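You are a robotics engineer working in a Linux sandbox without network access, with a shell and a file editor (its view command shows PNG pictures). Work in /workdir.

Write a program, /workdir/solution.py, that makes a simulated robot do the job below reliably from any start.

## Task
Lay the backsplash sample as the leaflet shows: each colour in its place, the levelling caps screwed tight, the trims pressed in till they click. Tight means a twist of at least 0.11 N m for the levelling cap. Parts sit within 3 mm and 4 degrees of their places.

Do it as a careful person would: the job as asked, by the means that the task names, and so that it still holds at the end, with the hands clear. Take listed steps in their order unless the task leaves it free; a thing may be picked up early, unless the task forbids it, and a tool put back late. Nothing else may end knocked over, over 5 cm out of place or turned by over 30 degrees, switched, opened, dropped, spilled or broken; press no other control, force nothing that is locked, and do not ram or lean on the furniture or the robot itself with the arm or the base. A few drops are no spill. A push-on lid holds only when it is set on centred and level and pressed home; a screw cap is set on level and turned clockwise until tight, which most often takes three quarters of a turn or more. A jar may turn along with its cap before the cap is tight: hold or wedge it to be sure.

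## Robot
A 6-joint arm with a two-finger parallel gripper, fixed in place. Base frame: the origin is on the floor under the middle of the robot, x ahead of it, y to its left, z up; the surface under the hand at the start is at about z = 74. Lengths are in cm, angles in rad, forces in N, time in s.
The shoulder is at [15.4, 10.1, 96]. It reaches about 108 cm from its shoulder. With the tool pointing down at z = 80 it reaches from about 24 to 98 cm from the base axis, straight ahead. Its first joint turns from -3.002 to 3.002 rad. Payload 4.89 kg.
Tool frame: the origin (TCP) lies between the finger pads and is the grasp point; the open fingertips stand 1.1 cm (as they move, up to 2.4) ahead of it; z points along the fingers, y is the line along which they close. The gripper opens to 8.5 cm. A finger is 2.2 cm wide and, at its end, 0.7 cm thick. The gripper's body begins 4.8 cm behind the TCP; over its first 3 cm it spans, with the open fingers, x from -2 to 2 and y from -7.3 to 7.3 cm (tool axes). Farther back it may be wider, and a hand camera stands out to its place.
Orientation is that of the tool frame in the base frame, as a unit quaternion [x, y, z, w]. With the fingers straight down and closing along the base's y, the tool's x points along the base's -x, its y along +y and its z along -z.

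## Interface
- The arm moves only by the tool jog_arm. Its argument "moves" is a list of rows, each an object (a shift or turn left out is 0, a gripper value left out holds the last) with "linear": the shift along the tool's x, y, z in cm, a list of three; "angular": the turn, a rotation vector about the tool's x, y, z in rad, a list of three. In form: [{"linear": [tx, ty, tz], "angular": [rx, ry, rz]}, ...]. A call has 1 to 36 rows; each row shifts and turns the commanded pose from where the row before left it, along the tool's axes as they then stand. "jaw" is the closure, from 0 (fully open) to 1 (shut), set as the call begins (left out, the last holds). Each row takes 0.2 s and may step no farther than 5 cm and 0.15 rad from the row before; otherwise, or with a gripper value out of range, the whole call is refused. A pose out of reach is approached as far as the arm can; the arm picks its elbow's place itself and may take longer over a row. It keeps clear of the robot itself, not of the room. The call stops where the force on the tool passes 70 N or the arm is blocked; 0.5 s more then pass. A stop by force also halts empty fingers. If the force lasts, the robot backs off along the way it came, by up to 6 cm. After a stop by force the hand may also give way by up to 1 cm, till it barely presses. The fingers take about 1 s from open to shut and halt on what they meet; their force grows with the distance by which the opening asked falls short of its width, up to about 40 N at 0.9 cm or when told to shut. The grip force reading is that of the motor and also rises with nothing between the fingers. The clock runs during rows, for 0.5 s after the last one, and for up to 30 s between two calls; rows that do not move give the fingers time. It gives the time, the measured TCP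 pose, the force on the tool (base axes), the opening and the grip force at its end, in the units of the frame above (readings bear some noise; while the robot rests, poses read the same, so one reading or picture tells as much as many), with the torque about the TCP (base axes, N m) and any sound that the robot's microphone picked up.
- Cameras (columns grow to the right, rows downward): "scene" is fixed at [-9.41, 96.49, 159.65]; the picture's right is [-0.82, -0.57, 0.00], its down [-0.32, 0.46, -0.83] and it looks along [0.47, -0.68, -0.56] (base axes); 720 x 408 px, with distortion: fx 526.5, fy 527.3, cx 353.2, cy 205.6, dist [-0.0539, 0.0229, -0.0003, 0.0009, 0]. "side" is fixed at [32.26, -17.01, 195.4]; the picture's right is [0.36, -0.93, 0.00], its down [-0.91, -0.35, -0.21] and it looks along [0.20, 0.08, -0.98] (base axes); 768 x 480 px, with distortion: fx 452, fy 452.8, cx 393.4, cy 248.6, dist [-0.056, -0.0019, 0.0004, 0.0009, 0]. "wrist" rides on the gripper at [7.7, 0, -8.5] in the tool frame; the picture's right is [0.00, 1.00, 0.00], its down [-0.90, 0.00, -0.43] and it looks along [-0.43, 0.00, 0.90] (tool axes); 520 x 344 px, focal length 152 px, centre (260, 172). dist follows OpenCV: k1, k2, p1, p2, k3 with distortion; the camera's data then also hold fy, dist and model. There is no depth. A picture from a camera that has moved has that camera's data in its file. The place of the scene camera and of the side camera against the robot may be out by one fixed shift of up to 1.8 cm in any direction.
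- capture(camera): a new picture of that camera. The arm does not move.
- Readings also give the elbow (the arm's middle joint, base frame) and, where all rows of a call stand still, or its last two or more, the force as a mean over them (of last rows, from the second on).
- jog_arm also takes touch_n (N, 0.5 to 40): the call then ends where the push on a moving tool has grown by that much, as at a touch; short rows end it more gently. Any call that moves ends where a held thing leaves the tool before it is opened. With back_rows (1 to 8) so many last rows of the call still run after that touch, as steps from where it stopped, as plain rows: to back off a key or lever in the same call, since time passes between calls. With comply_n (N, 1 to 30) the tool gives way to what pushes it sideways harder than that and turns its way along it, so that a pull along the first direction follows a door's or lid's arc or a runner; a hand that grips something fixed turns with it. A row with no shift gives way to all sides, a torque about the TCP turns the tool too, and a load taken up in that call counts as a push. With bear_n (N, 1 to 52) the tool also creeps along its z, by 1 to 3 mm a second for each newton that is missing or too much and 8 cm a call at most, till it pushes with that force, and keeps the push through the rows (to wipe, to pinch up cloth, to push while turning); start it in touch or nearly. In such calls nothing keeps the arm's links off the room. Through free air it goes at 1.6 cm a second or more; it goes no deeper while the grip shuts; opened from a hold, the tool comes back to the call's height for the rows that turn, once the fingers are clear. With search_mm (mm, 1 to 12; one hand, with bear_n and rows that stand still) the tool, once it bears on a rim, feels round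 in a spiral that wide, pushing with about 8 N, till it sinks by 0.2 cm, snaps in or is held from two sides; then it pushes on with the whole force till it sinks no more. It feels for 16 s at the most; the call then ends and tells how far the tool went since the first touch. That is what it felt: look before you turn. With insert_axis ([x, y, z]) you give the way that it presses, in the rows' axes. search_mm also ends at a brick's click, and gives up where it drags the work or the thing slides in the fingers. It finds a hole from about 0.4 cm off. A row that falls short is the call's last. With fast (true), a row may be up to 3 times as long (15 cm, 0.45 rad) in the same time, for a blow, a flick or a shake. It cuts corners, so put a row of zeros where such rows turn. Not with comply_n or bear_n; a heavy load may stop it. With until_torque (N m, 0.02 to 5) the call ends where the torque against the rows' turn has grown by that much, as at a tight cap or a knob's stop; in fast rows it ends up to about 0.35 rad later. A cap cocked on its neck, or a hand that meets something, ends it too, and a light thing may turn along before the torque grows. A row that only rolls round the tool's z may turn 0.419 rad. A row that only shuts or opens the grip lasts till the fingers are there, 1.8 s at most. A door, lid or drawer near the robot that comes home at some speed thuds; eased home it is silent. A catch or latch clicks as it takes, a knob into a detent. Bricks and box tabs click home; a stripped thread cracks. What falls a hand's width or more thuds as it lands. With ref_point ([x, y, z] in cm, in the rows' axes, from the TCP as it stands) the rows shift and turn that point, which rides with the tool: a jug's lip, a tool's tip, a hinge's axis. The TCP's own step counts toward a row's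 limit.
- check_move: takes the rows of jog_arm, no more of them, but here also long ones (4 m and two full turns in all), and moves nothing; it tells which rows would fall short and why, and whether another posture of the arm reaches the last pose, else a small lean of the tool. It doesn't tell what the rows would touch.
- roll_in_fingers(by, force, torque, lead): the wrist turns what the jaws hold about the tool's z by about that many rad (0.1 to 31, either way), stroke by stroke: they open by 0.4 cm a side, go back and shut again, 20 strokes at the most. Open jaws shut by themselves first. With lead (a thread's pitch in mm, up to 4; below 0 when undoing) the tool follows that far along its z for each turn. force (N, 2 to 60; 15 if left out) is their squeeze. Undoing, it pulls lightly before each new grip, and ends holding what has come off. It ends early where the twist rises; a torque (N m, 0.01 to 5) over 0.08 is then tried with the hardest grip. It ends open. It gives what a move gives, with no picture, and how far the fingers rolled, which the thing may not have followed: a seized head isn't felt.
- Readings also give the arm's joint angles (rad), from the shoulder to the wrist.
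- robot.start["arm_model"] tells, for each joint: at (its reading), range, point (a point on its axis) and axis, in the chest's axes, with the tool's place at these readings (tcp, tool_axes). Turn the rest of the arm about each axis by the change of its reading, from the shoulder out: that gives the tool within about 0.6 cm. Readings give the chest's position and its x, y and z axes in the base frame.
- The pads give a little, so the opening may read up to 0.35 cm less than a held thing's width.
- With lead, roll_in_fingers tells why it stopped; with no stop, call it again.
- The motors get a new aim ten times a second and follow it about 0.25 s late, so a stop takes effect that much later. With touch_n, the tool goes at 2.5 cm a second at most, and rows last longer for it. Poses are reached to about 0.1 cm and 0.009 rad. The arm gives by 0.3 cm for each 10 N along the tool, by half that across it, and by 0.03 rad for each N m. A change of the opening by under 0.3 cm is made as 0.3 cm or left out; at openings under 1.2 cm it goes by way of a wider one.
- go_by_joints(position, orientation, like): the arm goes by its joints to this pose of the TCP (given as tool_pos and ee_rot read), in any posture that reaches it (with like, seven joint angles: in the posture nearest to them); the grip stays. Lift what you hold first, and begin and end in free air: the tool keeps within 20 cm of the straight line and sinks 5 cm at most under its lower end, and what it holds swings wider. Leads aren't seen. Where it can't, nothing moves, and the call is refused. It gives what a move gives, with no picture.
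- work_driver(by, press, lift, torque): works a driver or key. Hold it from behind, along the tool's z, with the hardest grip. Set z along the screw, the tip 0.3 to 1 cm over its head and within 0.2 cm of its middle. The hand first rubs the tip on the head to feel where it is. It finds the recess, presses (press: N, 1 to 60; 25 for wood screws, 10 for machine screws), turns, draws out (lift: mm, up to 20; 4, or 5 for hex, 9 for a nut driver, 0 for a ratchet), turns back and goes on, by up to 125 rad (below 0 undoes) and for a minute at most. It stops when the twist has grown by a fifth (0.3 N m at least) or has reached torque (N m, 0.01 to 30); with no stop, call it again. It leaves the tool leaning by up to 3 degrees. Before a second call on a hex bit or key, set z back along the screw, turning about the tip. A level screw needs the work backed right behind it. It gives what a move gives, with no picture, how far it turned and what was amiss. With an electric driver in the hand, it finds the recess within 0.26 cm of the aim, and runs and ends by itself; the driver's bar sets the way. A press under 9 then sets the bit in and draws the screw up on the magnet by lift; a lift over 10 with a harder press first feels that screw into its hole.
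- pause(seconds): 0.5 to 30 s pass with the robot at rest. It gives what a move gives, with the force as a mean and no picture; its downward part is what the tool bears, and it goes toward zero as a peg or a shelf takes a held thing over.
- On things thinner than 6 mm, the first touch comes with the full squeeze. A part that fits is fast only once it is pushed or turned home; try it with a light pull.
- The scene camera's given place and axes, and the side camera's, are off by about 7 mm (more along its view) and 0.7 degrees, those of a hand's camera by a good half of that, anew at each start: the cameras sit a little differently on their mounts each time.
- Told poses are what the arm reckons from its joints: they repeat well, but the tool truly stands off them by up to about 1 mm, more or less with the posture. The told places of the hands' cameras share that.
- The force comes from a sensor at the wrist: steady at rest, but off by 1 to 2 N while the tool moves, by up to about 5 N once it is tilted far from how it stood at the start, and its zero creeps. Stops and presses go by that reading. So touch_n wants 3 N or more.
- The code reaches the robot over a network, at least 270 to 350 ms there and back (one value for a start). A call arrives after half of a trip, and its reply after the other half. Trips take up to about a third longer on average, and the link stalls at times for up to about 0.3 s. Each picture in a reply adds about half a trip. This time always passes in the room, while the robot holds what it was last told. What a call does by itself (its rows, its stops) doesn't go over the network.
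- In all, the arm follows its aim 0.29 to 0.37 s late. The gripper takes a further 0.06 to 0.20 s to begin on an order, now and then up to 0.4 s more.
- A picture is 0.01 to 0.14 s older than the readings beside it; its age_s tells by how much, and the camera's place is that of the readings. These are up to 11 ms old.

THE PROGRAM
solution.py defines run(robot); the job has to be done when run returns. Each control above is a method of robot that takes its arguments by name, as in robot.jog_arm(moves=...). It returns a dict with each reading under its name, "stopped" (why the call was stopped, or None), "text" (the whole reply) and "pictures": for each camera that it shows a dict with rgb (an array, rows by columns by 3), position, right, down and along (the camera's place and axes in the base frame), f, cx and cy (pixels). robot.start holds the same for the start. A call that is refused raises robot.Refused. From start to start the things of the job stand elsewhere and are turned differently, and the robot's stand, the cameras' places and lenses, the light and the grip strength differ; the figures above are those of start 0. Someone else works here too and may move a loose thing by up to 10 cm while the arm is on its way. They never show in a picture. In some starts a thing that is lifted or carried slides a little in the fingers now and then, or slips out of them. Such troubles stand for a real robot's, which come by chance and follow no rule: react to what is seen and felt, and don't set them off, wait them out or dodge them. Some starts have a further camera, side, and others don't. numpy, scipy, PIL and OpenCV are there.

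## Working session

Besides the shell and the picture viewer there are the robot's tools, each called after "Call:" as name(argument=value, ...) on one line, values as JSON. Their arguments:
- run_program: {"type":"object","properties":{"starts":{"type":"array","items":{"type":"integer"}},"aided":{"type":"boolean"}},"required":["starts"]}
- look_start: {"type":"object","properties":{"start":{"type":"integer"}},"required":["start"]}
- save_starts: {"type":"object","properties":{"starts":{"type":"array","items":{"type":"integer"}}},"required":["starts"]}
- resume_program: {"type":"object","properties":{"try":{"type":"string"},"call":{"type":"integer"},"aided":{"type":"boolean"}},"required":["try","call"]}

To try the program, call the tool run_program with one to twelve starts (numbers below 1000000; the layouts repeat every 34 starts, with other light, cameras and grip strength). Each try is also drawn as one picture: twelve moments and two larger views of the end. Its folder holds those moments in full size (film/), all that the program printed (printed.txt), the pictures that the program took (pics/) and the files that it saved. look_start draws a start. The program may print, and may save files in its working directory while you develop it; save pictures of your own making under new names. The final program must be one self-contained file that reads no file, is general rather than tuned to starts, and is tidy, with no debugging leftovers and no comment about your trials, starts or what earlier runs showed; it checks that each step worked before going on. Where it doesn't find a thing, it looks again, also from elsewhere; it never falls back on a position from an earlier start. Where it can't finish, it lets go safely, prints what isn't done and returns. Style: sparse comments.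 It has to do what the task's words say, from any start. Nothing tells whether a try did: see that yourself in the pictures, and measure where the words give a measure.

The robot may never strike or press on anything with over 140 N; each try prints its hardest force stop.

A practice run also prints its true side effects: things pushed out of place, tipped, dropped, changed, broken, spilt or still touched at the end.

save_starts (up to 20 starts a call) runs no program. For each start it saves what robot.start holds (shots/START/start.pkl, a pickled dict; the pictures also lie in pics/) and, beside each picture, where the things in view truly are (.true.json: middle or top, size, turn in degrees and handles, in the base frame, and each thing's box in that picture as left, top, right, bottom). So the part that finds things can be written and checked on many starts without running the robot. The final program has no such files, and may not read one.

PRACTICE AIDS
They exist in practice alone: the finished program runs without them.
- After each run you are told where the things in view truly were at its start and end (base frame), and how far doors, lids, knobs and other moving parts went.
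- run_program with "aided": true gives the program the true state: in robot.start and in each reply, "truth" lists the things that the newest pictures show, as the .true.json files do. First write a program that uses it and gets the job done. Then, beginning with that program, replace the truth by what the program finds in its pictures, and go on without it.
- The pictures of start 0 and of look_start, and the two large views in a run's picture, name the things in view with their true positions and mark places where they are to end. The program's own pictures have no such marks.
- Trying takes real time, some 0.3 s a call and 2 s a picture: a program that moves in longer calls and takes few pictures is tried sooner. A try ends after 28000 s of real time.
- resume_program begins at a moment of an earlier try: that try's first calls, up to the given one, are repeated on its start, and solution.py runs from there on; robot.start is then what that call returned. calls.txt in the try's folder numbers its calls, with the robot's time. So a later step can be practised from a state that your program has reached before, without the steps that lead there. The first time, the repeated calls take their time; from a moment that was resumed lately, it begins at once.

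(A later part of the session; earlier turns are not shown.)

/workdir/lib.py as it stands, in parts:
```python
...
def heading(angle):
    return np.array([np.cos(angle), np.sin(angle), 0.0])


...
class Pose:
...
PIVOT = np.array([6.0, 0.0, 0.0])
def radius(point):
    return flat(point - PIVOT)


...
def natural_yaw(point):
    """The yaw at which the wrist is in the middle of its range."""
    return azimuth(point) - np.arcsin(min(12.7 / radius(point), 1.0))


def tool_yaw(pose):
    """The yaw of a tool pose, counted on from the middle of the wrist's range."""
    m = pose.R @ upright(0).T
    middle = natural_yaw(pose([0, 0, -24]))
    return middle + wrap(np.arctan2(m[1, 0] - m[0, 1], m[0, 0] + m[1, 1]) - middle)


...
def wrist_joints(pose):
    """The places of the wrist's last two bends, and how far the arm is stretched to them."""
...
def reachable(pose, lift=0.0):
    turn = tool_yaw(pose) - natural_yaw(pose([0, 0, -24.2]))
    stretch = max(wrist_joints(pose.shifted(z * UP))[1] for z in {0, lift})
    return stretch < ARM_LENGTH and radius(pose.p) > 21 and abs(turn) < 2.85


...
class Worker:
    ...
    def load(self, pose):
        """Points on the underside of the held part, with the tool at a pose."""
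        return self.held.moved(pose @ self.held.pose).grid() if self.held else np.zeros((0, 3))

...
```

```bash
cd /workdir && cat src/f_hand.py
```

```text
# ---------------------------------------------------------------- looking, taking, carrying

class Worker:
    """Finds, takes and carries parts. held is the part in the fingers, with its pose in the tool frame."""

    def __init__(self, robot):
        self.arm = Arm(robot)
        self.room = self.portrait = self.held = None
        self.random = np.random.default_rng(0)

    @property
    def board(self):
        return self.room.board

    @property
    def facing(self):
        """The yaw at which the hand looks at the board from the counter side."""
        return self.board.yaw + np.pi / 2

    # Moving

    def move(self, *poses, **options):
        stopped = self.arm.move(*poses, **options)
        dropped = "left the tool" in (stopped or "")
        if self.held and (dropped or not self.arm.holds):
            raise Failed(f"the {self.held.name} left the fingers")
        if dropped:
            stopped = self.arm.move(poses[-1], **options)
        if stopped and "touch_n" not in options:
            raise Failed("a move was " + stopped)
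        return bool(stopped)

    def touch(self, pose, force, step=0.15):
        """Goes towards a pose until something is met. Tells whether that happened."""
        return self.move(pose, step=step, touch_n=force)

    def rise(self, height, step=1.0):
        self.move(self.arm.goal.shifted(height * UP), step=step, settle=0)

    def load(self, pose):
        """Points on the underside of the held part, with the tool at a pose."""
        return self.held.moved(pose @ self.held.pose).grid() if self.held else np.zeros((0, 3))

    def aloft(self, pose):
        """The pose, raised until fingers and load pass over everything on the table."""
        lowest = np.vstack([hand_balls(pose, self.arm.opening)[0][:FINGER_POINTS], self.load(pose)])[:, 2].min()
        tallest = max(part.body()[:, 2].max() for part in self.room.spacers + self.room.laid + self.room.loose)
        return pose.shifted(UP * max(0.0, tallest + 1.0 - lowest))

    def from_leaflet(self, pose):
        centres, radii = hand_balls(pose, self.arm.opening)
        return np.r_[self.room.from_leaflet(centres) - radii, self.room.from_leaflet(self.load(pose))].min()

    def go(self, target):
        """Travels over the things on the table and round the leaflet."""
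        start, end = self.aloft(self.arm.goal), self.aloft(target)
        needed = min(2.5, self.from_leaflet(start) - 0.2, self.from_leaflet(end) - 0.2)
        best = (-np.inf, None)
        for front in (99, 12, 6, 0, -6):
            route = [start, *(pose.shifted(-self.board.R[:, 1] * max(0, self.board.local(pose.p)[1] - front))
                              for pose in (start, end)), end]
            gap = min(self.from_leaflet(pose) for pose in self.arm.waypoints(route, 3, 0.2)[1:])
            best = max(best, (gap, route), key=lambda item: item[0])
            if gap >= needed:
                break
        self.move(*best[1], target)

    # Looking

    def viewpoint(self, point, height, yaws):
        """A pose from which the hand camera sees the point well."""
        out = azimuth(point)
        point = point + heading(out) * max(0, 30 - radius(point))
        for back in (0, 2, 4, 7, 10, 14, 18, 24, 30):
            for yaw in list(yaws) * (back < 7) + [out]:
                pose = Pose(at_height(point - back * heading(out), self.room.table_z + height),
                            leaning(yaw, min(0.4, max(0, back - 4) / 30), out))
                if reachable(pose) and self.room.clearance(pose, MAX_OPENING) > 1.5:
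                    return pose
        return Pose(at_height(self.board([0, -5, 0]), self.room.table_z + 30), upright(azimuth(self.board.p)))

    def look_at(self, point, height, yaws):
        if self.arm.opening < 6.4:
            self.arm.grip(7.0)
        self.go(self.viewpoint(point, height, yaws))
        return self.arm.look()

    def find_board(self):
        """Finds the board from above and calibrates the hand camera on its edges. Returns the views taken."""
        arm = self.arm
        for angle, distance in ((0.2, 55), (-0.6, 55), (1.0, 55), (-0.2, 42), (0.6, 68), (-1.2, 55), (1.6, 55)):
            self.move(Pose(at_height(arm.goal.p, TABLE_Z + 40), arm.goal.R),
                      Pose(at_height(PIVOT + distance * heading(angle), TABLE_Z + 40), upright(angle)))
            view = arm.look()
            score, board = spot_board(view, TABLE_Z + BOARD_H)
            if score < 0.55:
                continue
            balance_white(view, board)
            views = []
            for u, v, z, turn, lean in ((0, 0, 22, 0, 0), (0, -3, 16, 0, -0.4), (6, 0, 20, -1.57, 0),
                                        (8, 0, 9, -1.57, 0), (-8, 0, 9, 1.57, 0), (-6, 0, 20, 1.57, 0)):
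                yaw = board.yaw + np.pi / 2 + turn
                self.move(Pose(board([u, v, z]), leaning(yaw, lean, yaw)))
                views.append(arm.look())
                if len(views) == 1:
                    score, board = spot_board(views[0], TABLE_Z + BOARD_H, board)
                    if score < 0.55:
                        break
            else:
                board, agree = fit_board(views, board, calibrate=True)
                if agree > 0.65:
                    self.room, self.portrait = Room(board), portrait(views[0], board)
                    return views
                arm.camera.correction = np.zeros(6)
        raise Failed("the board was not found")

    def track_board(self):
        """The board lies loose, so its place is measured again after every contact. Returns the view."""
        room, parts = self.room, self.room.laid + self.room.loose
        for height, v, turn in ((17, 3, 0), (22, -4, 0), (22, 0, 1.57)):
            view = self.look_at(self.board([0, v, 0]), height, [self.facing + turn])
            score, board = follow_board(view, self.board, self.portrait)
            if score > 0.45:
                break
        else:
            raise Failed("the board is not where it was")
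        agree = 0
        # With all three trims on it, too little of the rim shows to do better.
        if sum(part.is_trim and room.is_raised(part) for part in parts) < 3:
            change = board @ self.board.inverse()
            hidden = view.cover([change(part.body()) for part in parts], 1)
            fit, agree = fit_board([view.without(hidden)], board)
            board = fit if agree > 0.5 else board
        dbg("track", _r(self.board.local(board.p)[:2]), round(np.degrees(wrap(board.yaw - self.board.yaw)), 2), round(score, 2), round(agree, 2))
        if flat(board.p - self.board.p) > 0.1 or abs(wrap(board.yaw - self.board.yaw)) > 0.004:
            room.move_board(board)
        self.portrait = portrait(view, self.board)
        self.scan_board(view)
        return view

    def scan_board(self, view):
        """Looks for missing parts on the board."""
        room = self.room
        for part in room.missing():
            for point in stray_spots(view, part, room.lookalikes(part), self.board.p[2] + 1, 20, least=0.3)[:1]:
                if room.slab.distance(point) < 0 and not any(other.stray for other in room.loose):
                    dbg("NOTE scan", part.name, _r(self.board.local(point), 1))
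                    room.loose.append(part.moved(level_pose(point, 0)))

    def tour(self, shift=0.0):
        """Views that cover the whole table."""
        for u, v in ((-12, -14), (-38, -10), (-36, 14), (-8, 8), (16, 8), (38, 16), (40, -8), (14, -14)):
            point = self.board([u + shift, v + shift / 2, 0])
            point += heading(azimuth(point)) * max(0, 36 - radius(point))
            yield self.look_at(point, 35 - abs(shift) / 2, [self.facing + wrap(azimuth(point) - self.facing) / 2])

    def survey(self):
        """Finds the board, the leaflet and the parts."""
        views = self.find_board()
        self.rise(self.room.table_z + 35 - self.arm.goal.p[2], step=4)
        plans = [Plan(view, self.board) for view in views + list(self.tour())]
        score, leaflet = find_leaflet(plans)
        self.room.leaflet = leaflet if score > 0.5 else None
        for plan in plans:
            self.room.note(plan)
        dbg("board", _r(self.board.p), round(self.board.yaw, 4), "leaflet", self.room.leaflet and _r(self.board.local(self.room.leaflet.p), 1), [(p.colour or p.kind)[0] + str(p.sightings) for p in self.room.loose])

    def locate(self, part, view=None):
        """Finds a stray near its supposed place, or anywhere in a view. Returns it, or None."""
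        room, reach = self.room, 24 if view else 20
        if part in room.loose:
            room.loose.remove(part)
        view = view or self.look_at(part.centre, 26, [azimuth(part.centre)])
        known = room.lookalikes(part)
        for guess, point in [(guess, point) for guess in part.either_way_up()
                             for point in stray_spots(view, guess, known, self.board.p[2], reach)[:2]]:
            yaws = azimuth(point) + np.array([1.9, 0.0, -1.9]) + self.random.uniform(-0.4, 0.4)
            views = [self.look_at(point + (part.size[0] / 8 - 2.5) * heading(yaw), 17, [yaw]) for yaw in yaws]
            found, distinct = fit_stray(views + [view], guess, known, point, room.ground)
            dbg_stray(self, guess, found, distinct, point, views + [view])
            # Trims mirror what is round them, so less of their own colour shows.
            if distinct > (0.48 if part.is_trim else 0.65):
                room.loose = [other for other in room.loose if not other.coincides(found)]
                room.loose.append(room.settled(found))
                return room.loose[-1]
        return None

    def choose(self, kind, colour):
        """The handiest known part of a kind. If there is none, the table and the board are searched again."""
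        def known():
            return [part for part in self.room.loose if (part.kind, part.colour) == (kind, colour)]
        wanted = Part(kind, sizes_of(kind)[0], self.board, colour, stray=True)
        for shift in (0, 7, -7):
            for view in self.tour(shift) if not known() else ():
                self.room.note(Plan(view, self.board))
                if not known() and shift:
                    self.locate(wanted.moved(level_pose(view.tool.p, 0)), view)
                if known():
                    break
            if known() or self.locate(wanted):
                return min(known(), key=self.effort)
        raise Hopeless(f"no {wanted.name} was found")

    def effort(self, part):
        if part.stray or self.room.is_raised(part):
            return -20.0
        grasp = plan_grasp(self.room, part)
        return (grasp.cost if grasp else 10) + radius(part.pose.p) / 100 + 2 / part.sightings

    def measure(self, part):
        """Looks closely at a part that rests flat. Tells whether it was seen."""
        grasp, raised = plan_grasp(self.room, part), self.room.is_raised(part)
        yaw = (tool_yaw(grasp.pose) if grasp else part.pose.yaw) + np.pi / 2 * (part.kind == "long")
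        for turn, height, ahead in ((0, 14, 0), (np.pi, 15, 0), (0, 12, 4)):
            yaws = [yaw + turn, yaw + turn + np.pi]
            if part.kind == "long":
                yaws.sort(key=lambda y: abs(wrap(y - azimuth(part.pose.p))))
            view = self.look_at(part.pose.p + ahead * heading(yaws[0]), height + 2 * raised, yaws)
            if raised:
                fit, agree, ends = best_fit(view, part)
                if agree > 0.55 and ends:
                    part.pose, part.size = fit.pose, fit.size
                    return True
            elif part in self.room.note(Plan(view, self.board)):
                return True
            if part not in self.room.loose:
                break
        return False

    def inspect(self, part):
        """Measures a part from close by. Returns it, or None if it is gone."""
        was_stray = part.stray
        if was_stray:
            part = self.locate(part)
        if part is None or part.stray or self.measure(part):
            return part
        if part not in self.room.loose:
            return None
        return part if was_stray else self.locate(part)

    # Taking and leaving

    def pick(self, part, grasp, regrip=0.0):
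        """With regrip, a first squeeze low down centres the part, and the real grip is that much higher."""
        arm, was_stray = self.arm, part.stray
        arm.grip(grasp.opening)
        self.go(grasp.pose.nudged([0, 0, -3.2, 0, 0, 0]))
        part.stray = True
        if self.touch(grasp.pose, 5, step=0.4) and arm.pose.p[2] > grasp.pose.p[2] + (0.6 if was_stray else 0.25):
            raise Failed(f"a finger met something beside the {part.name}")
        # Fingers told to shut on a flat tile would snap over its edge if it slid.
        arm.grip(TILE[1] - 0.45 if part.kind == "tile" else 0)
        if was_stray and part.is_trim and (arm.opening > 1.95) != part.lying:
            part.pose = part.pose.nudged([0, 0, (part.size[2] - part.size[1]) / 2, 0, 0, 0])
            part.size = part.size[[0, 2, 1]]
        if not arm.holds or abs(arm.opening - grip_width(part)) > (0.6 if was_stray else 0.35):
            raise Failed(f"the {part.name} is not between the fingers")
        if regrip:
            arm.grip(arm.opening + 0.6)
            self.move(arm.goal.shifted(regrip * UP), step=0.5)
            arm.grip(0)
        self.room.loose.remove(part)
        self.held = part.moved(squared(arm.pose.inverse() @ part.pose, part))
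        if was_stray and self.touch(arm.goal.shifted(1.0 * UP), 9, step=0.25):
            self.let_go()
            raise Failed(f"the {part.name} is caught")
        self.rise(3.0)

    def holding_at(self, pose):
        """The tool pose that puts the held part at a pose."""
        return pose @ self.held.pose.inverse()

    def height_over(self, rest):
        return float((self.arm.pose @ self.held.pose).p[2] - rest.p[2])

    def sink(self, rest, force, step=0.15, beyond=0.7):
        """Lowers the held part towards its pose at rest until it bears. Returns the height that is left."""
        self.touch(self.holding_at(rest.shifted(-beyond * UP)), force, step)
        return self.height_over(rest)

    def let_go(self, spare=1.2):
        """Opens the fingers and draws them up. Returns the part, which counts as a stray until it is checked."""
        part, self.held = replace(self.held, pose=self.arm.pose @ self.held.pose, stray=True), None
        self.room.loose.append(part)
        self.arm.grip(self.arm.opening + spare)
        self.rise(2.5, step=0.6)
        return part

    def put_down(self, trusted=True):
        """Sets the held part on a free spot of the table."""
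        if self.held.kind == "cap" and self.held.pose.R[2, 2] > -0.97:
            return self.tip_cap()
        yaw = (self.arm.goal @ self.held.pose).yaw
        level = level_pose(at_height(self.arm.goal.p, self.room.table_z), yaw)
        rest = Pose(self.room.free_spot(self.held.moved(level)), level.R)
        self.go(self.holding_at(rest.shifted(2.0 * UP)))
        height = self.sink(rest, 4, step=0.25, beyond=1.5)
        part = self.let_go()
        part.pose, part.stray, part.seen_from = rest, part.face_down or not trusted or abs(height) > 0.5, 99.0

    def tip_cap(self):
        """Sets down a cap that is held askew, with the hand swung over to bring it as nearly upright as can be."""
        spot = self.room.free_spot(self.held.moved(level_pose(at_height(self.arm.goal.p, self.room.table_z), 0)), 9)
        tools = [leaning(yaw, lean, yaw) for yaw in np.arange(12) * np.pi / 6 for lean in (-1.0, -0.5, 0, 0.5)]
        poses = [Pose(spot + 3.5 * UP - R @ self.held.centre, R) for R in tools]
        pose = max(poses, key=lambda pose: 10 * (pose @ self.held.pose).R[2, 2] - 30 * (not reachable(pose, 6))
                   + 3 * min(self.room.clearance(pose.shifted(-UP), 5.5), 1))
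        self.go(pose.shifted(1.5 * UP))
        self.touch(pose.shifted(-2.5 * UP), 3, step=0.25)
        self.let_go(2.6)
        self.rise(4.0)

    def turn_over(self):
        """Stands the held tile on an end with the hand swung far over, so that it topples face up."""
        room = self.room
        spot = room.free_spot(self.held.moved(level_pose(at_height(self.arm.goal.p, room.table_z), 0)), 9)
        tools = [leaning(yaw, -1.35, yaw) for yaw in np.arange(24) * np.pi / 12]
        poses = [Pose(spot + 4.8 * UP - R @ self.held.centre, R) for R in tools]
        pose = max(poses, key=lambda pose: -30 * (not reachable(pose, 6)) - 0.1 * abs(tool_yaw(pose) - azimuth(spot))
                   + min(room.clearance(pose.nudged([0, 0, -back, 0, 0, 0]), MAX_OPENING) for back in (0, 5)))
        dbg("turn", _r(self.board.local(spot), 1), round(wrap(tool_yaw(pose) - azimuth(spot)), 2), round(room.clearance(pose, MAX_OPENING), 1))
        self.rise(7.0, step=2.0)
        self.go(Pose(at_height(spot, self.arm.goal.p[2]), upright(tool_yaw(pose))))
        self.move(pose.shifted(6 * UP), pose.shifted(2 * UP))
        self.touch(pose.shifted(-1.5 * UP), 3, step=0.25)
        tile, self.held = self.held, None
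        room.loose.append(replace(tile, pose=level_pose(spot, 0), stray=True, face_down=False))
        self.arm.grip(MAX_OPENING)
        self.move(self.arm.goal.nudged([0, 0, -5, 0, 0, 0]), step=1.0, settle=0)
        self.rise(10.0, step=2.0)
        self.move(Pose(self.arm.goal.p, upright(tool_yaw(pose))), settle=0)

    def drag(self, part, pose, shift):
        """Slides a part along with the shut fingers on its top."""
        was_stray = part.stray
        self.arm.grip(0)
        self.go(pose.shifted(2 * UP))
        part.stray = True
        met = self.touch(pose.shifted(-UP * (1.0 if was_stray else 0.5)), 3)
        if not met or abs(self.arm.pose.p[2] - pose.p[2]) > (1.0 if was_stray else 0.55):
            raise Failed(f"the {part.name} is not under the fingertip")
        start = Pose(self.arm.pose.p - 0.3 * UP, self.arm.goal.R)
        self.move(start, settle=0)
        self.touch(start.shifted(shift), 12, step=0.5)
        self.rise(2.0)
        part.pose, part.stray = part.pose.shifted(shift), was_stray

    def fetch(self, part, make_room=True):
        """Brings a part that is too far off, hemmed in or askew to where it can be taken properly."""
        grasp = part.face_down and plan_turn(self.room, part)
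        if grasp:
            self.pick(part, grasp)
            return self.turn_over()
        if part.stray:
            grasp = plan_rescue(self.room, part)
        else:
            grasp = plan_grasp(self.room, part, (0, -3, 3, -6, 6) if part.kind == "short" else None)
        dbg("fetch", part.name, part.stray, grasp and (_r(grasp.clearance), _r(grasp.opening), _r(part.pose.local(grasp.pose([0, 0, tip_ahead(grip_width(part))])), 1)))
        slide = None if grasp and (grasp.clearance > 0.1 or part.kind == "cap") else plan_drag(self.room, part)
        neighbours = [other for other in self.room.loose if other is not part and not other.stray
                      and other.gap(part.grid(z=0.3)).min() < 2]
        if slide:
            self.drag(part, *slide)
        elif neighbours and make_room and not (grasp and grasp.clearance > 0):
            other = self.inspect(neighbours[self.random.integers(len(neighbours))])
            if other:
                self.fetch(other, make_room=False)
        elif grasp:
            self.pick(part, grasp)
            self.put_down()
        else:
            part.stray = True
            raise Failed(f"there is no way to get at the {part.name}")

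    def take(self, kind, colour=""):
        """Leaves a part of this kind in the fingers, held from straight above. Lying trims are taken by an end."""
        for _ in range(15):
            strays = [part for part in self.room.loose if part.stray]
            part = self.inspect(strays[0] if strays else self.choose(kind, colour))
            if part is None or not (part.stray or (part.kind, part.colour) == (kind, colour)):
                continue
            if part.stray:
                grasp = None
            elif part.lying:
                yaws = [self.facing + wrap(part.pose.yaw - self.facing, np.pi)] if self.room.is_raised(part) else None
                grasp = plan_grasp(self.room, part, (END_GRIP,), yaws)
            else:
                grasp = plan_grasp(self.room, part)
            if grasp and grasp.clearance > 0.1 and not grasp.lean:
                return self.pick(part, grasp, (HIGH_GRIP - DEEP_GRIP) * (part.is_trim and not part.lying))
            near_board = self.room.slab.gap(part.grid()).min() < 3
            self.fetch(part)
            if near_board:
                self.track_board()
        raise Hopeless(f"no {Part(kind, TILE, self.board, colour).name} could be taken")

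    def check_hold(self):
        """Looks whether the tile or cap still sits between the fingers as it was taken."""
        view = self.arm.look()
        guess = self.held.moved(view.tool @ self.held.pose)
        if guess.kind == "tile" and colour_of(view, guess) not in (guess.colour, "white"):
            self.held.colour = colour_of(view, guess)
            raise Failed("the tile in hand has another colour")
        fit, agree, _ = fit_part(view, guess, (0.5, 0.1, 0.2, 0, 0.03, 0.01))
        dbg("hold", guess.kind, guess.colour, _r(guess.pose.local(fit.pose.p)), _r(rotvec(guess.pose.R.T @ fit.pose.R), 3), round(agree, 2))
        if agree < 0.45 or flat(fit.pose.p - guess.pose.p) > 0.55:
            raise Failed(f"the {guess.name} sits badly in the fingers")

    def recover(self):
        """After a mishap: puts down what is still held, or frees the fingers and finds what fell."""
        arm = self.arm
        arm.wait(5)
        if self.held and arm.holds:
            self.rise(1.0)
            self.put_down(trusted=False)
        else:
            lost, self.held = self.held, None
            if arm.holds:
                arm.grip(min(arm.opening + 1.0, MAX_OPENING))
            if lost:
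                dbg("LOST", lost.kind, _r(self.board.local(arm.pose.p), 1))
                self.room.loose.append(replace(lost, pose=arm.pose @ lost.pose, stray=True))
            self.rise(5.0)

    def withdraw(self):
        """Leaves nothing in the fingers and takes the hand clear."""
        for _ in range(3):
            try:
                if self.held:
                    self.recover()
                return self.rise(10.0, step=2.0)
            except Failed:
                continue
        self.arm.grip(MAX_OPENING)
```

```bash
cd /workdir && cat src/g_job.py; cat dev.py; cat drops.py flip.py reach.py build.sh
```

```text
# ---------------------------------------------------------------- the job

GROOVE_DEPTH, SEATED_TOP = 0.48, 2.02


class Job(Worker):
    def __init__(self, robot):
        super().__init__(robot)
        self.tiles, self.unpushed, self.balks = {}, set(), Counter()
        self.roll_side = self.free_force = self.free_torque = None

    def bring(self, rest, height):
        """Carries the held part over its place, either way round. Returns the place, turned that way."""
        def effort(pose):
            tool = self.holding_at(pose)
            return (abs(tool_yaw(tool) - natural_yaw(tool.p)) + 0.1 * abs(tool_yaw(tool) - tool_yaw(self.arm.goal))
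                    + 10 * (self.from_leaflet(tool) < 1))
        rest = min((Pose(rest.p, rest.R @ rot(UP * turn)) for turn in (0, np.pi)), key=effort)
        before = self.arm.force
        self.go(self.holding_at(rest.shifted(height * UP)))
        self.arm.wait()
        if np.linalg.norm(self.arm.force - before) > 6:
            raise Failed(f"something is in the way of the {self.held.name}")
        self.free_force, self.free_torque = self.arm.force, self.arm.torque
        return rest

    def seat(self, rest, enough, tries, sweep=False):
        """Lowers the held part into a tight place, steered by the push of the edges that it lands on.

        With sweep it is tried ever farther to both sides instead. Tells whether it came down far enough.
        """
        arm, half = self.arm, self.held.size[:2] / 2
        for count in range(1, tries + 1):
            if self.sink(rest, 5) > enough - 0.1:
                self.move(Pose(at_height(arm.goal.p, arm.pose.p[2] - 0.3), arm.goal.R), step=0.1, settle=4)
            height = self.height_over(rest)
            force = arm.force - self.free_force
            torque = 100 * (arm.torque - self.free_torque) - np.cross(arm.pose.R @ self.held.pose.p, force)
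            push, spot = (force @ rest.R)[:2], (np.cross(UP, torque) @ rest.R)[:2] / max(force[2], 2)
            dbg("seat", self.held.kind, count - 1, round(height, 2), "F", _r(force @ rest.R, 1), "spot", _r(spot, 1), "Tz", round(torque[2], 1))
            if height < enough or count == tries:
                return height < enough
            step = np.clip(push / 1.5, -1, 1) - np.sign(spot) * ((np.abs(push) < 1) & (np.abs(spot) > half / 2 + 0.7))
            if flat(step) < 0.5:
                step = heading(2.4 * count)[:2]
            turn = 0.004 * np.clip(torque[2] / (3 * half[0]), -1, 1)
            if sweep:
                step, turn = np.array([0, 1.5 * count * (-1) ** count]), 0
            self.held.pose = self.held.pose.nudged(-np.r_[0.08 * step, 0, 0, 0, turn])
            self.rise(0.5, step=0.25)
            self.move(self.holding_at(rest.shifted((height + 0.3) * UP)), settle=0)

    def feel(self, point, yaw):
        """Touches down on a point with the shut fingers. Returns the height found over the board."""
        if self.arm.opening > 0.3:
            self.arm.grip(0)
        tool = Pose(point + UP * tip_ahead(0), upright(yaw))
        above = tool.shifted(1.1 * UP)
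        if flat(self.arm.goal.p - tool.p) < 1.0:
            self.move(above, step=1.0, settle=0)
        else:
            self.go(above)
        self.touch(tool.shifted(-0.7 * UP), 3.5)
        return float(self.arm.pose.p[2] - tip_ahead(0) - self.board.p[2])

    def accept(self, part, pose):
        self.room.loose.remove(part)
        self.room.laid.append(part)
        part.pose, part.stray = pose, False

    # Tiles

    def slot(self, column, row, out=(0.0, 0.0)):
        return self.room.place(column * (PITCH_U + out[0]), row * (PITCH_V + out[1]))

    def lay_tile(self, column, row):
        """Outer tiles go down a little outwards, which leaves room for the fingers."""
        self.take("tile", dict(ROWS)[row][column + 1])
        place = self.slot(column, row, (0.35, 1.2 if column else 0.6))
        rest = self.bring(place, POST_H + 0.7)
        self.check_hold()
        self.touch(self.holding_at(rest.shifted(1.2 * UP)), 4, step=0.45)
        if not self.seat(rest, 0.42, 8):
            raise Failed(f"the {self.held.name} does not go down into its place")
        tile = self.let_go(0.42)
        top = self.feel(place.p + TILE[2] * UP, tool_yaw(self.arm.goal))
        dbg("top", column, row, round(top, 2))
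        self.rise(1.0)
        if abs(top - TILE[2]) > 0.2:
            raise Failed(f"the {tile.name} does not lie flat")
        self.accept(tile, place)
        self.tiles[column, row] = tile
        self.unpushed |= {((column, row), axis) for axis in (0, 1) if (column, row)[axis]}

    def check_tiles(self):
        """Measures the board and its tiles. Tiles that are far off count as strays again."""
        views = [self.track_board()]
        for slot, tile in list(self.tiles.items()):
            for count in range(3):
                if count == len(views):
                    views.append(self.look_at(self.board.p, 16, [self.facing + (0, -np.pi / 2, np.pi / 2)[count]]))
                fit, agree, _ = fit_part(views[count], tile, tolerances=(0.5, 0.3, 0.2))
                if agree > 0.5 and colour_of(views[count], fit) == tile.colour:
                    tile.pose = fit.pose
                    break
            else:
                tile.stray = True
            error, turn = self.tile_error(slot), wrap(tile.pose.yaw - self.board.yaw)
            dbg("tile", slot, tile.colour, count, round(agree, 2), _r(error), round(np.degrees(turn), 1))
            if tile.stray or abs(turn) > 0.15 or (np.abs(error) > np.where(slot, 2.0, 0.6)).any():
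                dbg("NOTE off", slot, tile.name)
                tile.stray = True
                self.room.laid.remove(tile)
                self.room.loose.append(self.tiles.pop(slot))

    def tile_error(self, slot):
        return self.slot(*slot).local(self.tiles[slot].pose.p)[:2]

    def push_tile(self, slot, axis):
        """Pushes an outer tile home along u (axis 0) or v (axis 1) with the narrow sides of both fingers.

        Tells whether it went. One that keeps catching on a spacer counts as a stray again.
        """
        tile, opening = self.tiles[slot], (2.6, 6.0)[axis]
        outwards = slot[axis] * self.board.R[:, axis]
        if abs(self.arm.opening - opening) > 0.3:
            self.arm.grip(opening)
        off = (tile.pose.p - self.slot(*slot).p) @ outwards
        edge = tile.pose.p + outwards * (TILE[axis] / 2 + FINGER_HALF) + UP * (0.3 + tip_ahead(opening))
        middle = natural_yaw(edge)
        start = Pose(edge + 0.9 * outwards, upright(middle + wrap(bearing(outwards) - middle, np.pi)))
        self.go(start.shifted(1.2 * UP))
        if self.touch(start, 4, step=0.3):
            raise Failed("a finger came down on a tile")
        met = self.touch(start.shifted(outwards * (-0.12 - 0.9 - off)), 4)
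        left = (self.arm.pose.p - edge) @ outwards + off
        dbg("pushed", slot, axis, round(off, 2), round(left, 2), bool(self.arm.stopped))
        tile.pose = tile.pose.shifted(outwards * min(left - off, 0))
        self.unpushed.discard((slot, axis))
        self.move(start.shifted(-0.4 * outwards), start.shifted(1.5 * UP - 0.4 * outwards), step=0.8, settle=0)
        if met and left > 0.4:
            self.balks[slot] += 1
            tile.stray = self.balks[slot] % 3 == 0
            return False
        return True

    def lay_rows(self, rows):
        """Lays the tiles that these rows lack and pushes all of them home."""
        slots, rounds = [(column, row) for row in rows for column in (0, -1, 1)], 0
        for _ in range(12):
            self.check_tiles()
            empty = [slot for slot in slots if slot not in self.tiles]
            if empty:
                self.lay_tile(*empty[0])
                continue
            pushes = [(slot, axis) for axis, slot in product((1, 0), slots) if (slot, axis) in self.unpushed
                      or self.tile_error(slot)[axis] * slot[axis] > 0.2 + 0.05 * rounds]
            if not pushes:
                return
            for slot, axis in pushes:
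                if not self.push_tile(slot, axis):
                    break
            else:
                rounds += 1
        raise Failed("the tiles do not stay in their places")

    # Caps

    def screw_cap(self, column, row):
        arm = self.arm
        self.track_board()
        self.take("cap")
        post = self.room.place(column * PITCH_U / 2, row * PITCH_V / 2)
        rest = self.bring(post.shifted(1.94 * UP), 1.6)
        self.check_hold()
        self.move(self.holding_at(rest.shifted(1.1 * UP)), step=0.5)
        if 0.5 < self.sink(rest, 4) < 1.1:
            arm.wait(4, bear_n=6, search_mm=4)
            arm.goal = arm.pose
            dbg("searched", round(self.height_over(rest), 2), arm.stopped)
        dbg("cap on", round(self.height_over(rest), 2))
        if not -0.55 < self.height_over(rest) < 0.5:
            raise Failed("the cap does not sit on its post")
        cap, self.held = self.held, None
        for _ in range(3):
            arm.roll(by=25, force=20, torque=0.25, lead=3)
            tight = "torque asked" in (arm.stopped or "")
            dbg("roll", arm.stopped, round((arm.pose @ cap.pose).p[2] - self.board.p[2], 2))
            if tight:
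                break
        yaw = tool_yaw(arm.goal)
        cap = replace(cap, pose=level_pose(arm.pose(cap.pose.p), yaw), stray=True)
        self.room.loose.append(cap)
        self.rise(2.5, step=0.6)
        top = self.feel(at_height(cap.pose.p, self.board.p[2] + TILE[2] + CAP_H), yaw)
        dbg("cap top", round(top, 2))
        self.rise(1.0)
        if not tight or abs(top - TILE[2] - CAP_H) > 0.2:
            self.unscrew(cap.pose.shifted(UP * (self.board.p[2] + top - CAP_H - cap.pose.p[2])), cap)
            raise Failed("the cap did not come down tight on the tiles")
        self.accept(cap, post.shifted(TILE[2] * UP))

    def unscrew(self, pose, cap):
        """Leaves the cap in the fingers."""
        arm = self.arm
        arm.grip(4.0)
        self.move(Pose(pose.p + UP * (0.9 + tip_ahead(2 * CAP_R)), upright(natural_yaw(pose.p))), step=0.5)
        arm.roll(by=-25, force=40, torque=1.0, lead=-3)
        arm.grip(0)
        self.room.loose.remove(cap)
        self.held = cap.moved(Pose(UP * (0.9 + tip_ahead(2 * CAP_R)), rot([np.pi, 0, 0])))
        if self.touch(arm.goal.shifted(2.5 * UP), 6):
            self.let_go()
            raise Hopeless("a cap is stuck on its post")

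    # Trims

    def roll_poses(self, side):
        """Poses of the held trim from flat to nearly a quarter turn, over the front tiles and overhanging them."""
        width, height = self.held.size[1:]
        ahead = -np.sign(self.held.pose.R[0, 0])
        poses = []
        for share in np.linspace(0, 1, 8):
            angle = np.radians(70) * share
            R = self.board.R @ rot([0, side * angle, 0]) @ rot(UP * ahead * np.pi / 2)
            over = TILE[2] + width / 2 * np.sin(angle) + height / 2 * np.cos(angle) + 4 - 2.8 * share
            poses.append(Pose(self.board([side * 11.5, -5.5, over]) - R[:, 2] * height / 2, R))
        return poses

    def quarter_turn(self):
        """Tips the trim, held by one end, onto its next face on top of the tiles."""
        def room_for(side):
            tools = [self.holding_at(pose) for pose in self.roll_poses(side)]
            centres, radii = (part[FINGER_POINTS:] for part in hand_balls(tools[-1].shifted(-1.2 * UP), 4.5))
            gaps = np.minimum(self.room.from_things(centres), centres[:, 2] - self.room.table_z) - radii
            return min(gaps[:-3].min(), 1.0) + 0.05 * gaps[-3:].min() - 10 * (not all(map(reachable, tools)))
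        side = self.roll_side = self.roll_side or max((-1, 1), key=room_for)
        poses = self.roll_poses(side)
        self.go(self.holding_at(poses[0]))
        self.move(*map(self.holding_at, poses[1:]))
        height = self.sink(poses[-1].shifted(-1.2 * UP), 3)
        dbg("rolled", side, round(height, 2))
        trim, self.held = self.held, None
        self.room.loose.append(replace(trim, size=trim.size[[0, 2, 1]], stray=False,
                                       pose=self.room.place(side * 12, -5.5, TILE[2], np.pi / 2)))
        self.arm.grip(grip_width(trim) + 1.8)
        past_end = trim.size[0] / 2 + END_GRIP + 2
        self.move(self.arm.goal.shifted(-past_end * self.board.R[:, 1]), step=1.5, settle=0)
        self.rise(6.0, step=2.0)
        self.move(Pose(self.arm.goal.p + 3 * UP, upright(self.facing)), settle=0)

    def seat_trim(self, place):
        """One end goes in first and is slid up to the end of the groove, so that the other drops in.

        A touch on the tiles beforehand tells how high the trim sits in the fingers.
        """
        arm, along = self.arm, place.R[:, 0]
        inwards = heading(bearing(self.board.p - place.p))
        bed = self.bring(place.shifted(2.3 * inwards - 0.8 * along + (GROOVE_DEPTH + TILE[2]) * UP), 1.0)
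        low = self.sink(bed, 4) + 0.03
        self.held.pose = self.held.pose.nudged([0, 0, -low, 0, 0, 0])
        dbg("bed", round(low, 2))
        rest = Pose(place.p, bed.R)
        slant = rot(GROOVE_DEPTH / self.held.size[0] * place.R[:, 1])
        slanted = Pose(place([-0.8, 0, GROOVE_DEPTH / 2]), slant @ rest.R)
        self.move(self.holding_at(bed.shifted(0.7 * UP)), self.holding_at(slanted.shifted(2.0 * UP)), step=1.0)
        self.touch(self.holding_at(slanted.shifted(1.0 * UP)), 4, step=0.45)
        if not self.seat(slanted, 0.18, 7, sweep=True):
            raise Failed(f"the {self.held.name} does not find its groove")
        start = Pose(at_height(arm.goal.p, arm.pose.p[2] + 0.05), arm.goal.R)
        self.move(start)
        # A stop well before the end is mere rubbing.
        for force in (3.5, 5, 7):
            met = self.touch(start.shifted(1.6 * along), force, step=0.08)
            short = met * (0.08 - place.local(arm.pose(self.held.pose.p))[0])
            dbg("slid", round(short, 2), _r(arm.force - self.free_force, 1))
            if short < 0.3:
                self.held.pose = self.held.pose.shifted(short * along @ arm.pose.R)
                break
        self.touch(self.holding_at(rest.shifted(0.3 * UP)), 5)
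        if not self.seat(rest, 0.18, 6):
            raise Failed(f"the {self.held.name} does not go down into its groove")

    def press(self, point, yaw):
        """Presses on a trim until it clicks or is plainly down. Returns the height of its top."""
        arm = self.arm
        first = self.feel(point, yaw)
        if not SEATED_TOP - 0.25 < first < SEATED_TOP + 0.3:
            raise Failed("the trim is not in its groove")
        while not arm.clicked and arm.force[2] < 50 and arm.pose.p[2] - arm.goal.p[2] < 2.4:
            self.move(arm.goal.shifted(-0.4 * UP), step=0.15)
        force = arm.force[2]
        top = self.feel(point, yaw)
        dbg("press", round(first, 2), arm.clicked, round(force, 1), round(top, 2))
        self.rise(1.0)
        return top

    def fit_trim(self, side):
        """Fits the trim on the left (-1), at the back (0) or on the right (1). It only clicks one way up."""
        for _ in range(4):
            self.track_board()
            self.take("short" if side else "long")
            while self.held.lying:
                self.quarter_turn()
                self.take("short" if side else "long")
            place = self.room.place(side * (FACE_U + GROOVE / 2), (not side) * (FACE_V + GROOVE / 2),
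                                    -GROOVE_DEPTH, abs(side) * np.pi / 2)
            self.arm.clicked = False
            self.seat_trim(place)
            trim, yaw = self.let_go(1.1), tool_yaw(self.arm.goal)
            top = self.press(place(UP * TRIM_H), yaw)
            if top > SEATED_TOP + 0.15:
                raise Failed(f"the {trim.name} does not go down")
            trim.pose, trim.stray = place, False
            if self.arm.clicked:
                self.accept(trim, place)
                self.roll_side = None
                return
            self.pick(trim, plan_grasp(self.room, trim, (END_GRIP,), [self.facing] if side else None, HIGH_GRIP))
            self.quarter_turn()
        raise Failed("the trim does not click")

    def check_trims(self):
        """Presses again on any trim that has come up."""
        self.track_board()
        for trim in [part for part in self.room.laid if part.is_trim]:
            point, yaw = trim.pose(UP * TRIM_H), self.facing
            self.arm.clicked = False
            if self.feel(point, yaw) > SEATED_TOP + 0.1 and self.press(point, yaw) > SEATED_TOP + 0.15:
                raise Hopeless(f"the {trim.name} does not stay down")

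    # The whole job

    def attempt(self, step, *arguments):
        problem = None
        for _ in range(12):
            try:
                if problem:
                    self.recover()
                return step(*arguments)
            except Hopeless:
                raise
            except (Failed, self.arm.robot.Refused) as failure:
                problem = failure
                dbg("PROBLEM", step.__name__, problem)
        raise Hopeless(problem)

    def steps(self):
        rows = [row for row, _ in ROWS]
        for count, name in enumerate(("middle", "back", "front"), 1):
            yield f"the {name} row", self.lay_rows, rows[:count]
        for column, row in POSTS:
            yield f"the {'back' if row > 0 else 'front'} {'right' if column > 0 else 'left'} cap", self.screw_cap, column, row
        for side, name in ((0, "back"), (-1, "left"), (1, "right")):
            yield f"the {name} trim", self.fit_trim, side
        yield "the last check of the trims", self.check_trims


def run(robot):
    job = Job(robot)
    _STATE["job"] = job
    left = list(job.steps())
    try:
        job.survey()
        while left:
            job.attempt(*left[0][1:])
            left.pop(0)
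        dbg_end(job)
    except (Failed, robot.Refused) as problem:
        print("Not done:", ", ".join(name for name, *_ in left), "-", problem)
    finally:
        job.withdraw()
        dbg('END', _STATE['time'])


# ======== dev hooks
import pickle as _pk, time as _time
_LOG = open('log.txt', 'w')
_STATE = {'n': 0, 'calls': 0, 'job': None}
def dbg(*a):
    print(*a, file=_LOG); _LOG.flush()
def _r(x, k=2): return np.round(x, k).tolist()
_read = Arm.read
def _read2(self, reply):
    _read(self, reply)
    import inspect
    names = [f.function for f in inspect.stack(0)[1:8] if f.function not in ('run', '<module>', 'move', 'wait', 'shift', '_call', 'attempt')]
    snd = {k: reply[k] for k in reply if 'sound' in k or 'heard' in k}
    dbg('  c%d t%.0f' % (_STATE['calls'], reply['time']), '<'.join(names[:2]), 'p', _r(self.pose.p), 'y%.3f' % tool_yaw(self.pose), 'F', _r(self.force, 1), 'T', _r(self.torque), 'op %.2f/%.0f' % (self.opening, reply['finger_force']), (self.stopped or '')[:60], snd or '')
    _STATE['calls'] += 1; _STATE['time'] = reply['time']
Arm.read = _read2
_look = Arm.look
def _look2(self, name=None):
    d = self.robot.capture(camera='wrist'); pic = dict(d['pictures']['wrist'])
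    job = _STATE['job']; board = job.room.board if job and job.room else None
    pic.update(opening=self.opening, truth=d.get('truth'), correction=self.camera.correction.copy(), gains=self.camera.gains.copy(), mount=(self.camera.told_mount.p, self.camera.told_mount.R), board=None if board is None else (board.p, board.R))
    if job and job.held: pic['held'] = (job.held.kind, job.held.colour, job.held.size, job.held.pose.p, job.held.pose.R)
    import inspect
    pic['who'] = [f.function for f in inspect.stack(0)[1:5]]
    _pk.dump(pic, open('%s.pkl' % (name or 'p%d' % _STATE['n']), 'wb'))
    dbg('  c%d PIC' % _STATE['calls'], name or 'p%d' % _STATE['n'], '<'.join(pic['who'][:2])); _STATE['calls'] += 1
    _STATE['n'] += 1; _STATE['truth'] = d.get('truth')
    return View(self.camera, d['pictures']['wrist'], self.opening)
Arm.look = _look2
def truth(arm, cam='side'):
    _STATE['calls'] += 1
    t = arm.robot.capture(camera=cam).get('truth')
    return t['things'] if isinstance(t, dict) else t
def near_truth(arm, name, p, cam='side'):
    T = [t for t in truth(arm, cam) if name in t['name']]
    t = min(T, key=lambda t: flat(np.array(t['centre'])[:2] - np.array(p)[:2]))
    return t
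def _things():
    t = _STATE.get('truth'); return (t['things'] if isinstance(t, dict) else t) or []
def _pp(p): return (p.kind, p.size, p.pose.p, p.pose.R, p.colour)
def dbg_stray(job, part, found, filled, point, views):
    T = [t for t in _things() if part.kind in t['name']]; note = ''
    if T:
        t = min(T, key=lambda t: np.linalg.norm(t['centre'] - found.centre))
        note = 'err %s yaw %.0f tilt %.0f/%s' % (_r(found.centre - t['centre'], 1), np.degrees(wrap(found.pose.yaw - np.radians(t['yaw'] + 90 * (part.kind == 'short')), np.pi)), np.degrees(np.arccos(np.clip(found.pose.R[2, 2], -1, 1))), t.get('tilt', 0))
    dbg('STRAY', part.name + '_down' * part.face_down, 'p%d' % (_STATE['n'] - 1), 'at', _r(job.board.local(found.centre), 1), 'fill %.2f' % filled, note)
    _pk.dump(dict(part=_pp(part), found=_pp(found), point=point, known=job.room.lookalikes(part), laid=[_pp(q) for q in job.room.laid], views=[v.name for v in views]), open('s%d.pkl' % (_STATE['n'] - 1), 'wb'))
_look3 = Arm.look
def _look4(self):
    v = _look3(self); v.name = 'p%d' % (_STATE['n'] - 1); return v
Arm.look = _look4
def dbg_end(job):
    job.track_board()
    view = job.look_at(job.board([0, 3, 0]), 20, [job.facing])
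    for t in _things():
        q = job.board.local(t['centre'])
        col = colour_of(view, Part('tile', TILE, level_pose(np.array(t['centre']) - 0.5 * UP, job.board.yaw))) if 'tile' in t['name'] else ''
        if abs(q[0]) < 20 and abs(q[1]) < 12: dbg('FINAL', col + t['name'].replace(' ', '_'), *_r(q), round(np.degrees(wrap(np.radians(t['yaw']) - job.board.yaw, np.pi)), 1), t.get('tilt', 0))
_DROP = dict(tile=0.25, cap=0.5, long=0.7, short=0.4); _RNG = {}
_bring = Job.bring
def _bring2(self, rest, height):
    r = _RNG.setdefault('r', np.random.default_rng(int(abs(self.robot_seed) * 1000) + 1))
    k = self.held.kind; n = _RNG.get(k, 0)
    if r.random() < _DROP[k] and n < {'tile': 3, 'cap': 3}.get(k, 1):
        _RNG[k] = n + 1
        away = self.arm.goal.p - rest.p; away[2] = 0; d = r.choice([0, r.uniform(0, 12), r.uniform(8, 22)])
        p = rest.p + away / flat(away) * min(d, flat(away)) + np.r_[r.normal(0, 1, 2), 0]
        if self.board.local(p)[1] > 6: p = p - self.board.R[:, 1] * (self.board.local(p)[1] - 6)
        rest = _bring(self, Pose(p, rest.R @ rot(UP * r.normal(0, 0.02 + 0.03 * d))), height + 3.5)
        g = self.arm.goal; tilt = np.r_[r.normal(0, [0.2, {'cap': 0.45, 'tile': 0.1}.get(k, 0.02)]), 0]
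        if k == 'cap': tilt[1] = min(abs(tilt[1]) * 2, 1.0) * -1
        self.move(self.aloft(Pose(g.p - 3 * UP, g.R @ rot(tilt))), settle=0)
        self.arm.grip(self.arm.opening + 2.5); self.arm.move(self.arm.goal.shifted(3 * UP)); self.arm.grip(0)
        raise Failed('forced drop')
    return _bring(self, rest, height)
Job.bring = _bring2
_init = Job.__init__
def _init2(self, robot): _init(self, robot); self.robot_seed = float(np.asarray(robot.start['pictures']['wrist']['rgb']).mean())
Job.__init__ = _init2

def run(robot):
    job = Job(robot); _STATE["job"] = job
    job.survey()
    for colour in COLOURS:
        try:
            cands = [p for p in job.room.loose if p.colour == colour]
            part = job.inspect(max(cands, key=lambda p: (bool(plan_turn(job.room, p)), -radius(p.pose.p))))
            part.face_down = part.stray = True
            dbg('NOTE make face down', colour)
            job.fetch(part)
            job.attempt(job.take, 'tile', colour)
            dbg('NOTE taken', colour, [t.get('tilt', 0) for t in _things() if 'tile' in t['name']])
            job.put_down()
        except Failed as e:
            dbg('PROBLEM', 'test', e); job.recover()
    job.withdraw()

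def run(robot):
    arm = Arm(robot); rng = np.random.default_rng(0); out = []
    home = Pose(np.array([58.0, 10, 100]), upright(0.0))
    arm.move(home)
    for k in range(1500):
        az = rng.uniform(-0.3, 0.6); r = rng.uniform(18, 60) if k % 2 else rng.uniform(35, 88)
        lean = 0.0 if k % 10 == 1 else rng.uniform(0, 1.4)
        p = at_height(PIVOT + r * heading(az), rng.uniform(76, 82))
        yaw = natural_yaw(p) + rng.uniform(-2.9, 2.9)
        towards = yaw + rng.choice([0, np.pi, np.pi / 2, -np.pi / 2])
        pose = Pose(p, leaning(yaw, lean, towards))
        way = [Pose(at_height(p, 90), upright(tool_yaw(pose))), pose.shifted(5 * UP), pose]
        poses = arm.waypoints(way, 8, 0.25)
        rows = [{"linear": a.local(b.p).tolist(), "angular": rotvec(a.R.T @ b.R).tolist()} for a, b in zip(poses, poses[1:])]
        try:
            d = robot.check_move(moves=rows)
        except robot.Refused as e:
            d = {'text': 'REFUSED ' + str(e)}
        if k < 6: print(len(rows), {a: b for a, b in d.items() if a != 'pictures'})
        out.append((pose.p, pose.R, lean, towards, len(rows), d['text']))
    _pk.dump(out, open('reach.pkl', 'wb'))
#!/bin/bash
cd /workdir; cat src/[a-y]_*.py > lib.py; cat lib.py "$@" > solution.py
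```

```bash
cd /workdir && cat > k22.py <<'E'
import pickle, re, numpy as np, collections
from lib import *
D = pickle.load(open('runs/039_start0/reach.pkl','rb'))
c = collections.Counter(re.sub(r'-?\d+(\.\d+)?','N',t[-1])[:200] for t in D)
for k,v in c.most_common(15): print(v,k)
print([t[-1] for t in D if t[-1]!='every row is in reach'][:5])
E
python3 k22.py
```

```text
1243 every row is in reach
32 would fall short: row N (row N: the arm would meet the robot's body; short by N cm and N rad; no clear posture reaches the last pose from here; it does with the tool turned by [N, N, N] rad about the 
24 would fall short: row N, N (row N: the arm would meet the robot's body; short by N cm and N rad; no clear posture reaches the last pose from here; it does with the tool turned by [N, N, N] rad about t
21 would fall short: row N, N (row N: the arm would meet the robot's body; short by N cm and N rad; another posture of the arm reaches the last pose)
21 would fall short: row N, N, N, N (row N: the arm would meet the robot's body; short by N cm and N rad; no clear posture reaches the last pose from here; it does with the tool turned by [N, N, N] rad a
20 would fall short: row N, N (row N: joint N at its end (N is at the shoulder); short by N cm and N rad; no clear posture reaches the last pose from here; it does with the tool turned by [N, N, N] rad a
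19 would fall short: row N, N, N (row N: the arm would meet the robot's body; short by N cm and N rad; no clear posture reaches the last pose from here; it does with the tool turned by [N, N, N] rad abou
14 REFUSED the rows must be a list of N to N entries
14 would fall short: row N, N, N (row N: the arm would meet the robot's body; short by N cm and N rad; another posture of the arm reaches the last pose)
13 would fall short: row N (row N: the arm would meet the robot's body; short by N cm and N rad; another posture of the arm reaches the last pose)
10 would fall short: row N, N, N (row N: joint N at its end (N is at the shoulder); short by N cm and N rad; no clear posture reaches the last pose from here; it does with the tool turned by [N, N, N] ra
9 would fall short: row N, N, N, N (row N: the arm would meet the robot's body; short by N cm and N rad; another posture of the arm reaches the last pose)
8 would fall short: row N, N, N, N, N (row N: the arm would meet the robot's body; short by N cm and N rad; no clear posture reaches the last pose from here; it does with the tool turned by [N, N, N] ra
8 would fall short: row N, N, N (row N: joint N at its end (N is at the shoulder); short by N cm and N rad; no clear posture reaches the last pose from here)
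6 would fall short: row N, N, N, N, N (row N: joint N at its end (N is at the shoulder); short by N cm and N rad; no clear posture reaches the last pose from here)
["would fall short: row 9, 10, 11, 12 (row 9: the arm would meet the robot's body; short by 1.5 cm and 0.209 rad; another posture of the arm reaches the last pose)", "would fall short: row 7 (row 7: the arm would meet the robot's body; short by 3.6 cm and 0.0 rad; no clear posture reaches the last pose from here; it does with the tool turned by [-0.192, 0.175, 0.0] rad about the base axes)", "would fall short: row 10, 11 (row 10: the arm would meet the robot's body; short by 0.6 cm and 0.105 rad; another posture of the arm reaches the last pose)", 'would fall short: row 7, 8, 9, 10, 11 (row 7: joint 3 at its end (1 is at the shoulder); short by 0.6 cm and 0.122 rad; no clear posture reaches the last pose from here)', 'REFUSED the rows must be a list of 1 to 36 entries']
```

```bash
cd /workdir && cat > k22.py <<'E'
import pickle, re, numpy as np, collections
from lib import *
D = [t for t in pickle.load(open('runs/039_start0/reach.pkl','rb')) if not t[-1].startswith('REF')]
rows=[]
for p,R,lean,tow,n,txt in D:
    pose=Pose(p,R); J,st=wrist_joints(pose); w=pose([0,0,-24.2]); y=natural_yaw(w)
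    inpl=(J[1]-PIVOT)@heading(y)
    why='ok' if txt.startswith('every') else re.sub(r'\(1 is.*','',re.search(r'row \d+: ([^;]*)',txt).group(1))
    rows.append((why,radius(p),radius(w),inpl,J[1][2],st,tool_yaw(pose)-y,lean,reachable(pose,5), np.arcsin(R[:,2]@heading(y+np.pi/2)), np.arctan2(R[:,2]@heading(y),-R[2,2])))
print(collections.Counter((r[0],bool(r[8])) for r in rows))
import itertools
for why in set(r[0] for r in rows):
    A=np.array([r[1:] for r in rows if r[0]==why and r[8]],float)
    if len(A): print(why,len(A),'\n',np.round(np.percentile(A,[0,5,50,95,100],axis=0),2))
# scatter picture
img=np.full((700,1400,3),255,np.uint8)
col={'ok':(0,160,0)}
for r in rows:
    c=col.setdefault(r[0],[(0,0,255),(255,0,0),(0,160,255),(200,0,200),(0,0,0)][(len(col)-1)%5])
    if r[3]<50:
        cv2.circle(img,(int(100+r[3]*12),int(650-(r[4]-70)*13)),3,c,-1)
        cv2.circle(img,(int(700+r[1]*10),int(650-r[2]*10)),3,c,-1)
for k in range(0,51,10):
    cv2.putText(img,str(k),(100+k*12,690),0,0.5,(0,0,0)); cv2.putText(img,str(70+k),(5,650-k*13),0,0.5,(0,0,0))
    cv2.putText(img,str(k),(700+k*10,690),0,0.5,(0,0,0)); cv2.putText(img,str(k),(720,650-k*10),0,0.5,(0,0,0))
print(col); cv2.imwrite('v/s.png',img)
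E
python3 k22.py
```

```text
Counter({('ok', True): 1190, ("the arm would meet the robot's body", True): 131, ("the arm would meet the robot's body", False): 55, ('ok', False): 53, ('joint 3 at its end ', False): 52, ('joint 4 at its end ', True): 2, ('joint 6 at its end ', False): 2, ('joint 3, 6 at its end ', False): 1})
joint 4 at its end  2 
 [[ 3.776e+01  2.529e+01  1.899e+01  7.262e+01  2.902e+01 -1.650e+00
   1.280e+00  1.000e+00 -9.300e-01  1.170e+00]
 [ 3.819e+01  2.537e+01  1.904e+01  7.269e+01  2.910e+01 -1.540e+00
   1.280e+00  1.000e+00 -8.900e-01  1.170e+00]
 [ 4.203e+01  2.615e+01  1.946e+01  7.334e+01  2.987e+01 -5.200e-01
   1.310e+00  1.000e+00 -5.000e-01  1.220e+00]
 [ 4.586e+01  2.693e+01  1.988e+01  7.399e+01  3.063e+01  4.900e-01
   1.330e+00  1.000e+00 -1.200e-01  1.270e+00]
 [ 4.629e+01  2.702e+01  1.992e+01  7.406e+01  3.072e+01  6.000e-01
   1.330e+00  1.000e+00 -7.000e-02  1.280e+00]]
the arm would meet the robot's body 131 
 [[ 21.09   4.03  -9.95  72.23   3.41  -2.83   0.     1.    -1.27  -1.3 ]
 [ 21.38  13.32  -2.78  76.32   5.34  -2.39   0.     1.    -1.12  -0.75]
 [ 28.44  24.04  10.96  94.02  14.09   0.2    0.88   1.     0.     0.19]
 [ 54.2   52.87  42.48 104.46  44.23   2.32   1.32   1.     1.04   1.11]
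 [ 82.58  87.37  78.77 106.3   78.9    2.72   1.38   1.     1.27   1.34]]
ok 1190 
 [[ 2.1030e+01  2.5300e+01  1.2060e+01  7.0850e+01  1.5210e+01 -2.8500e+00
   0.0000e+00  1.0000e+00 -1.3300e+00 -1.3900e+00]
 [ 2.8460e+01  3.1100e+01  1.9580e+01  8.1880e+01  2.0530e+01 -2.5800e+00
   0.0000e+00  1.0000e+00 -8.4000e-01 -1.1700e+00]
 [ 5.1180e+01  5.2340e+01  4.2110e+01  1.0092e+02  4.2990e+01 -4.0000e-02
   5.4000e-01  1.0000e+00  0.0000e+00 -5.0000e-02]
 [ 8.0700e+01  8.2290e+01  7.2960e+01  1.0601e+02  7.3260e+01  2.5500e+00
   1.3100e+00  1.0000e+00  7.8000e-01  9.0000e-01]
 [ 8.7900e+01  8.9240e+01  7.9960e+01  1.0790e+02  7.9970e+01  2.8500e+00
   1.4000e+00  1.0000e+00  1.3300e+00  1.3800e+00]]
{'ok': (0, 160, 0), "the arm would meet the robot's body": (0, 0, 255), 'joint 3 at its end ': (255, 0, 0), 'joint 4 at its end ': (0, 160, 255), 'joint 6 at its end ': (200, 0, 200), 'joint 3, 6 at its end ': (0, 0, 0)}
```

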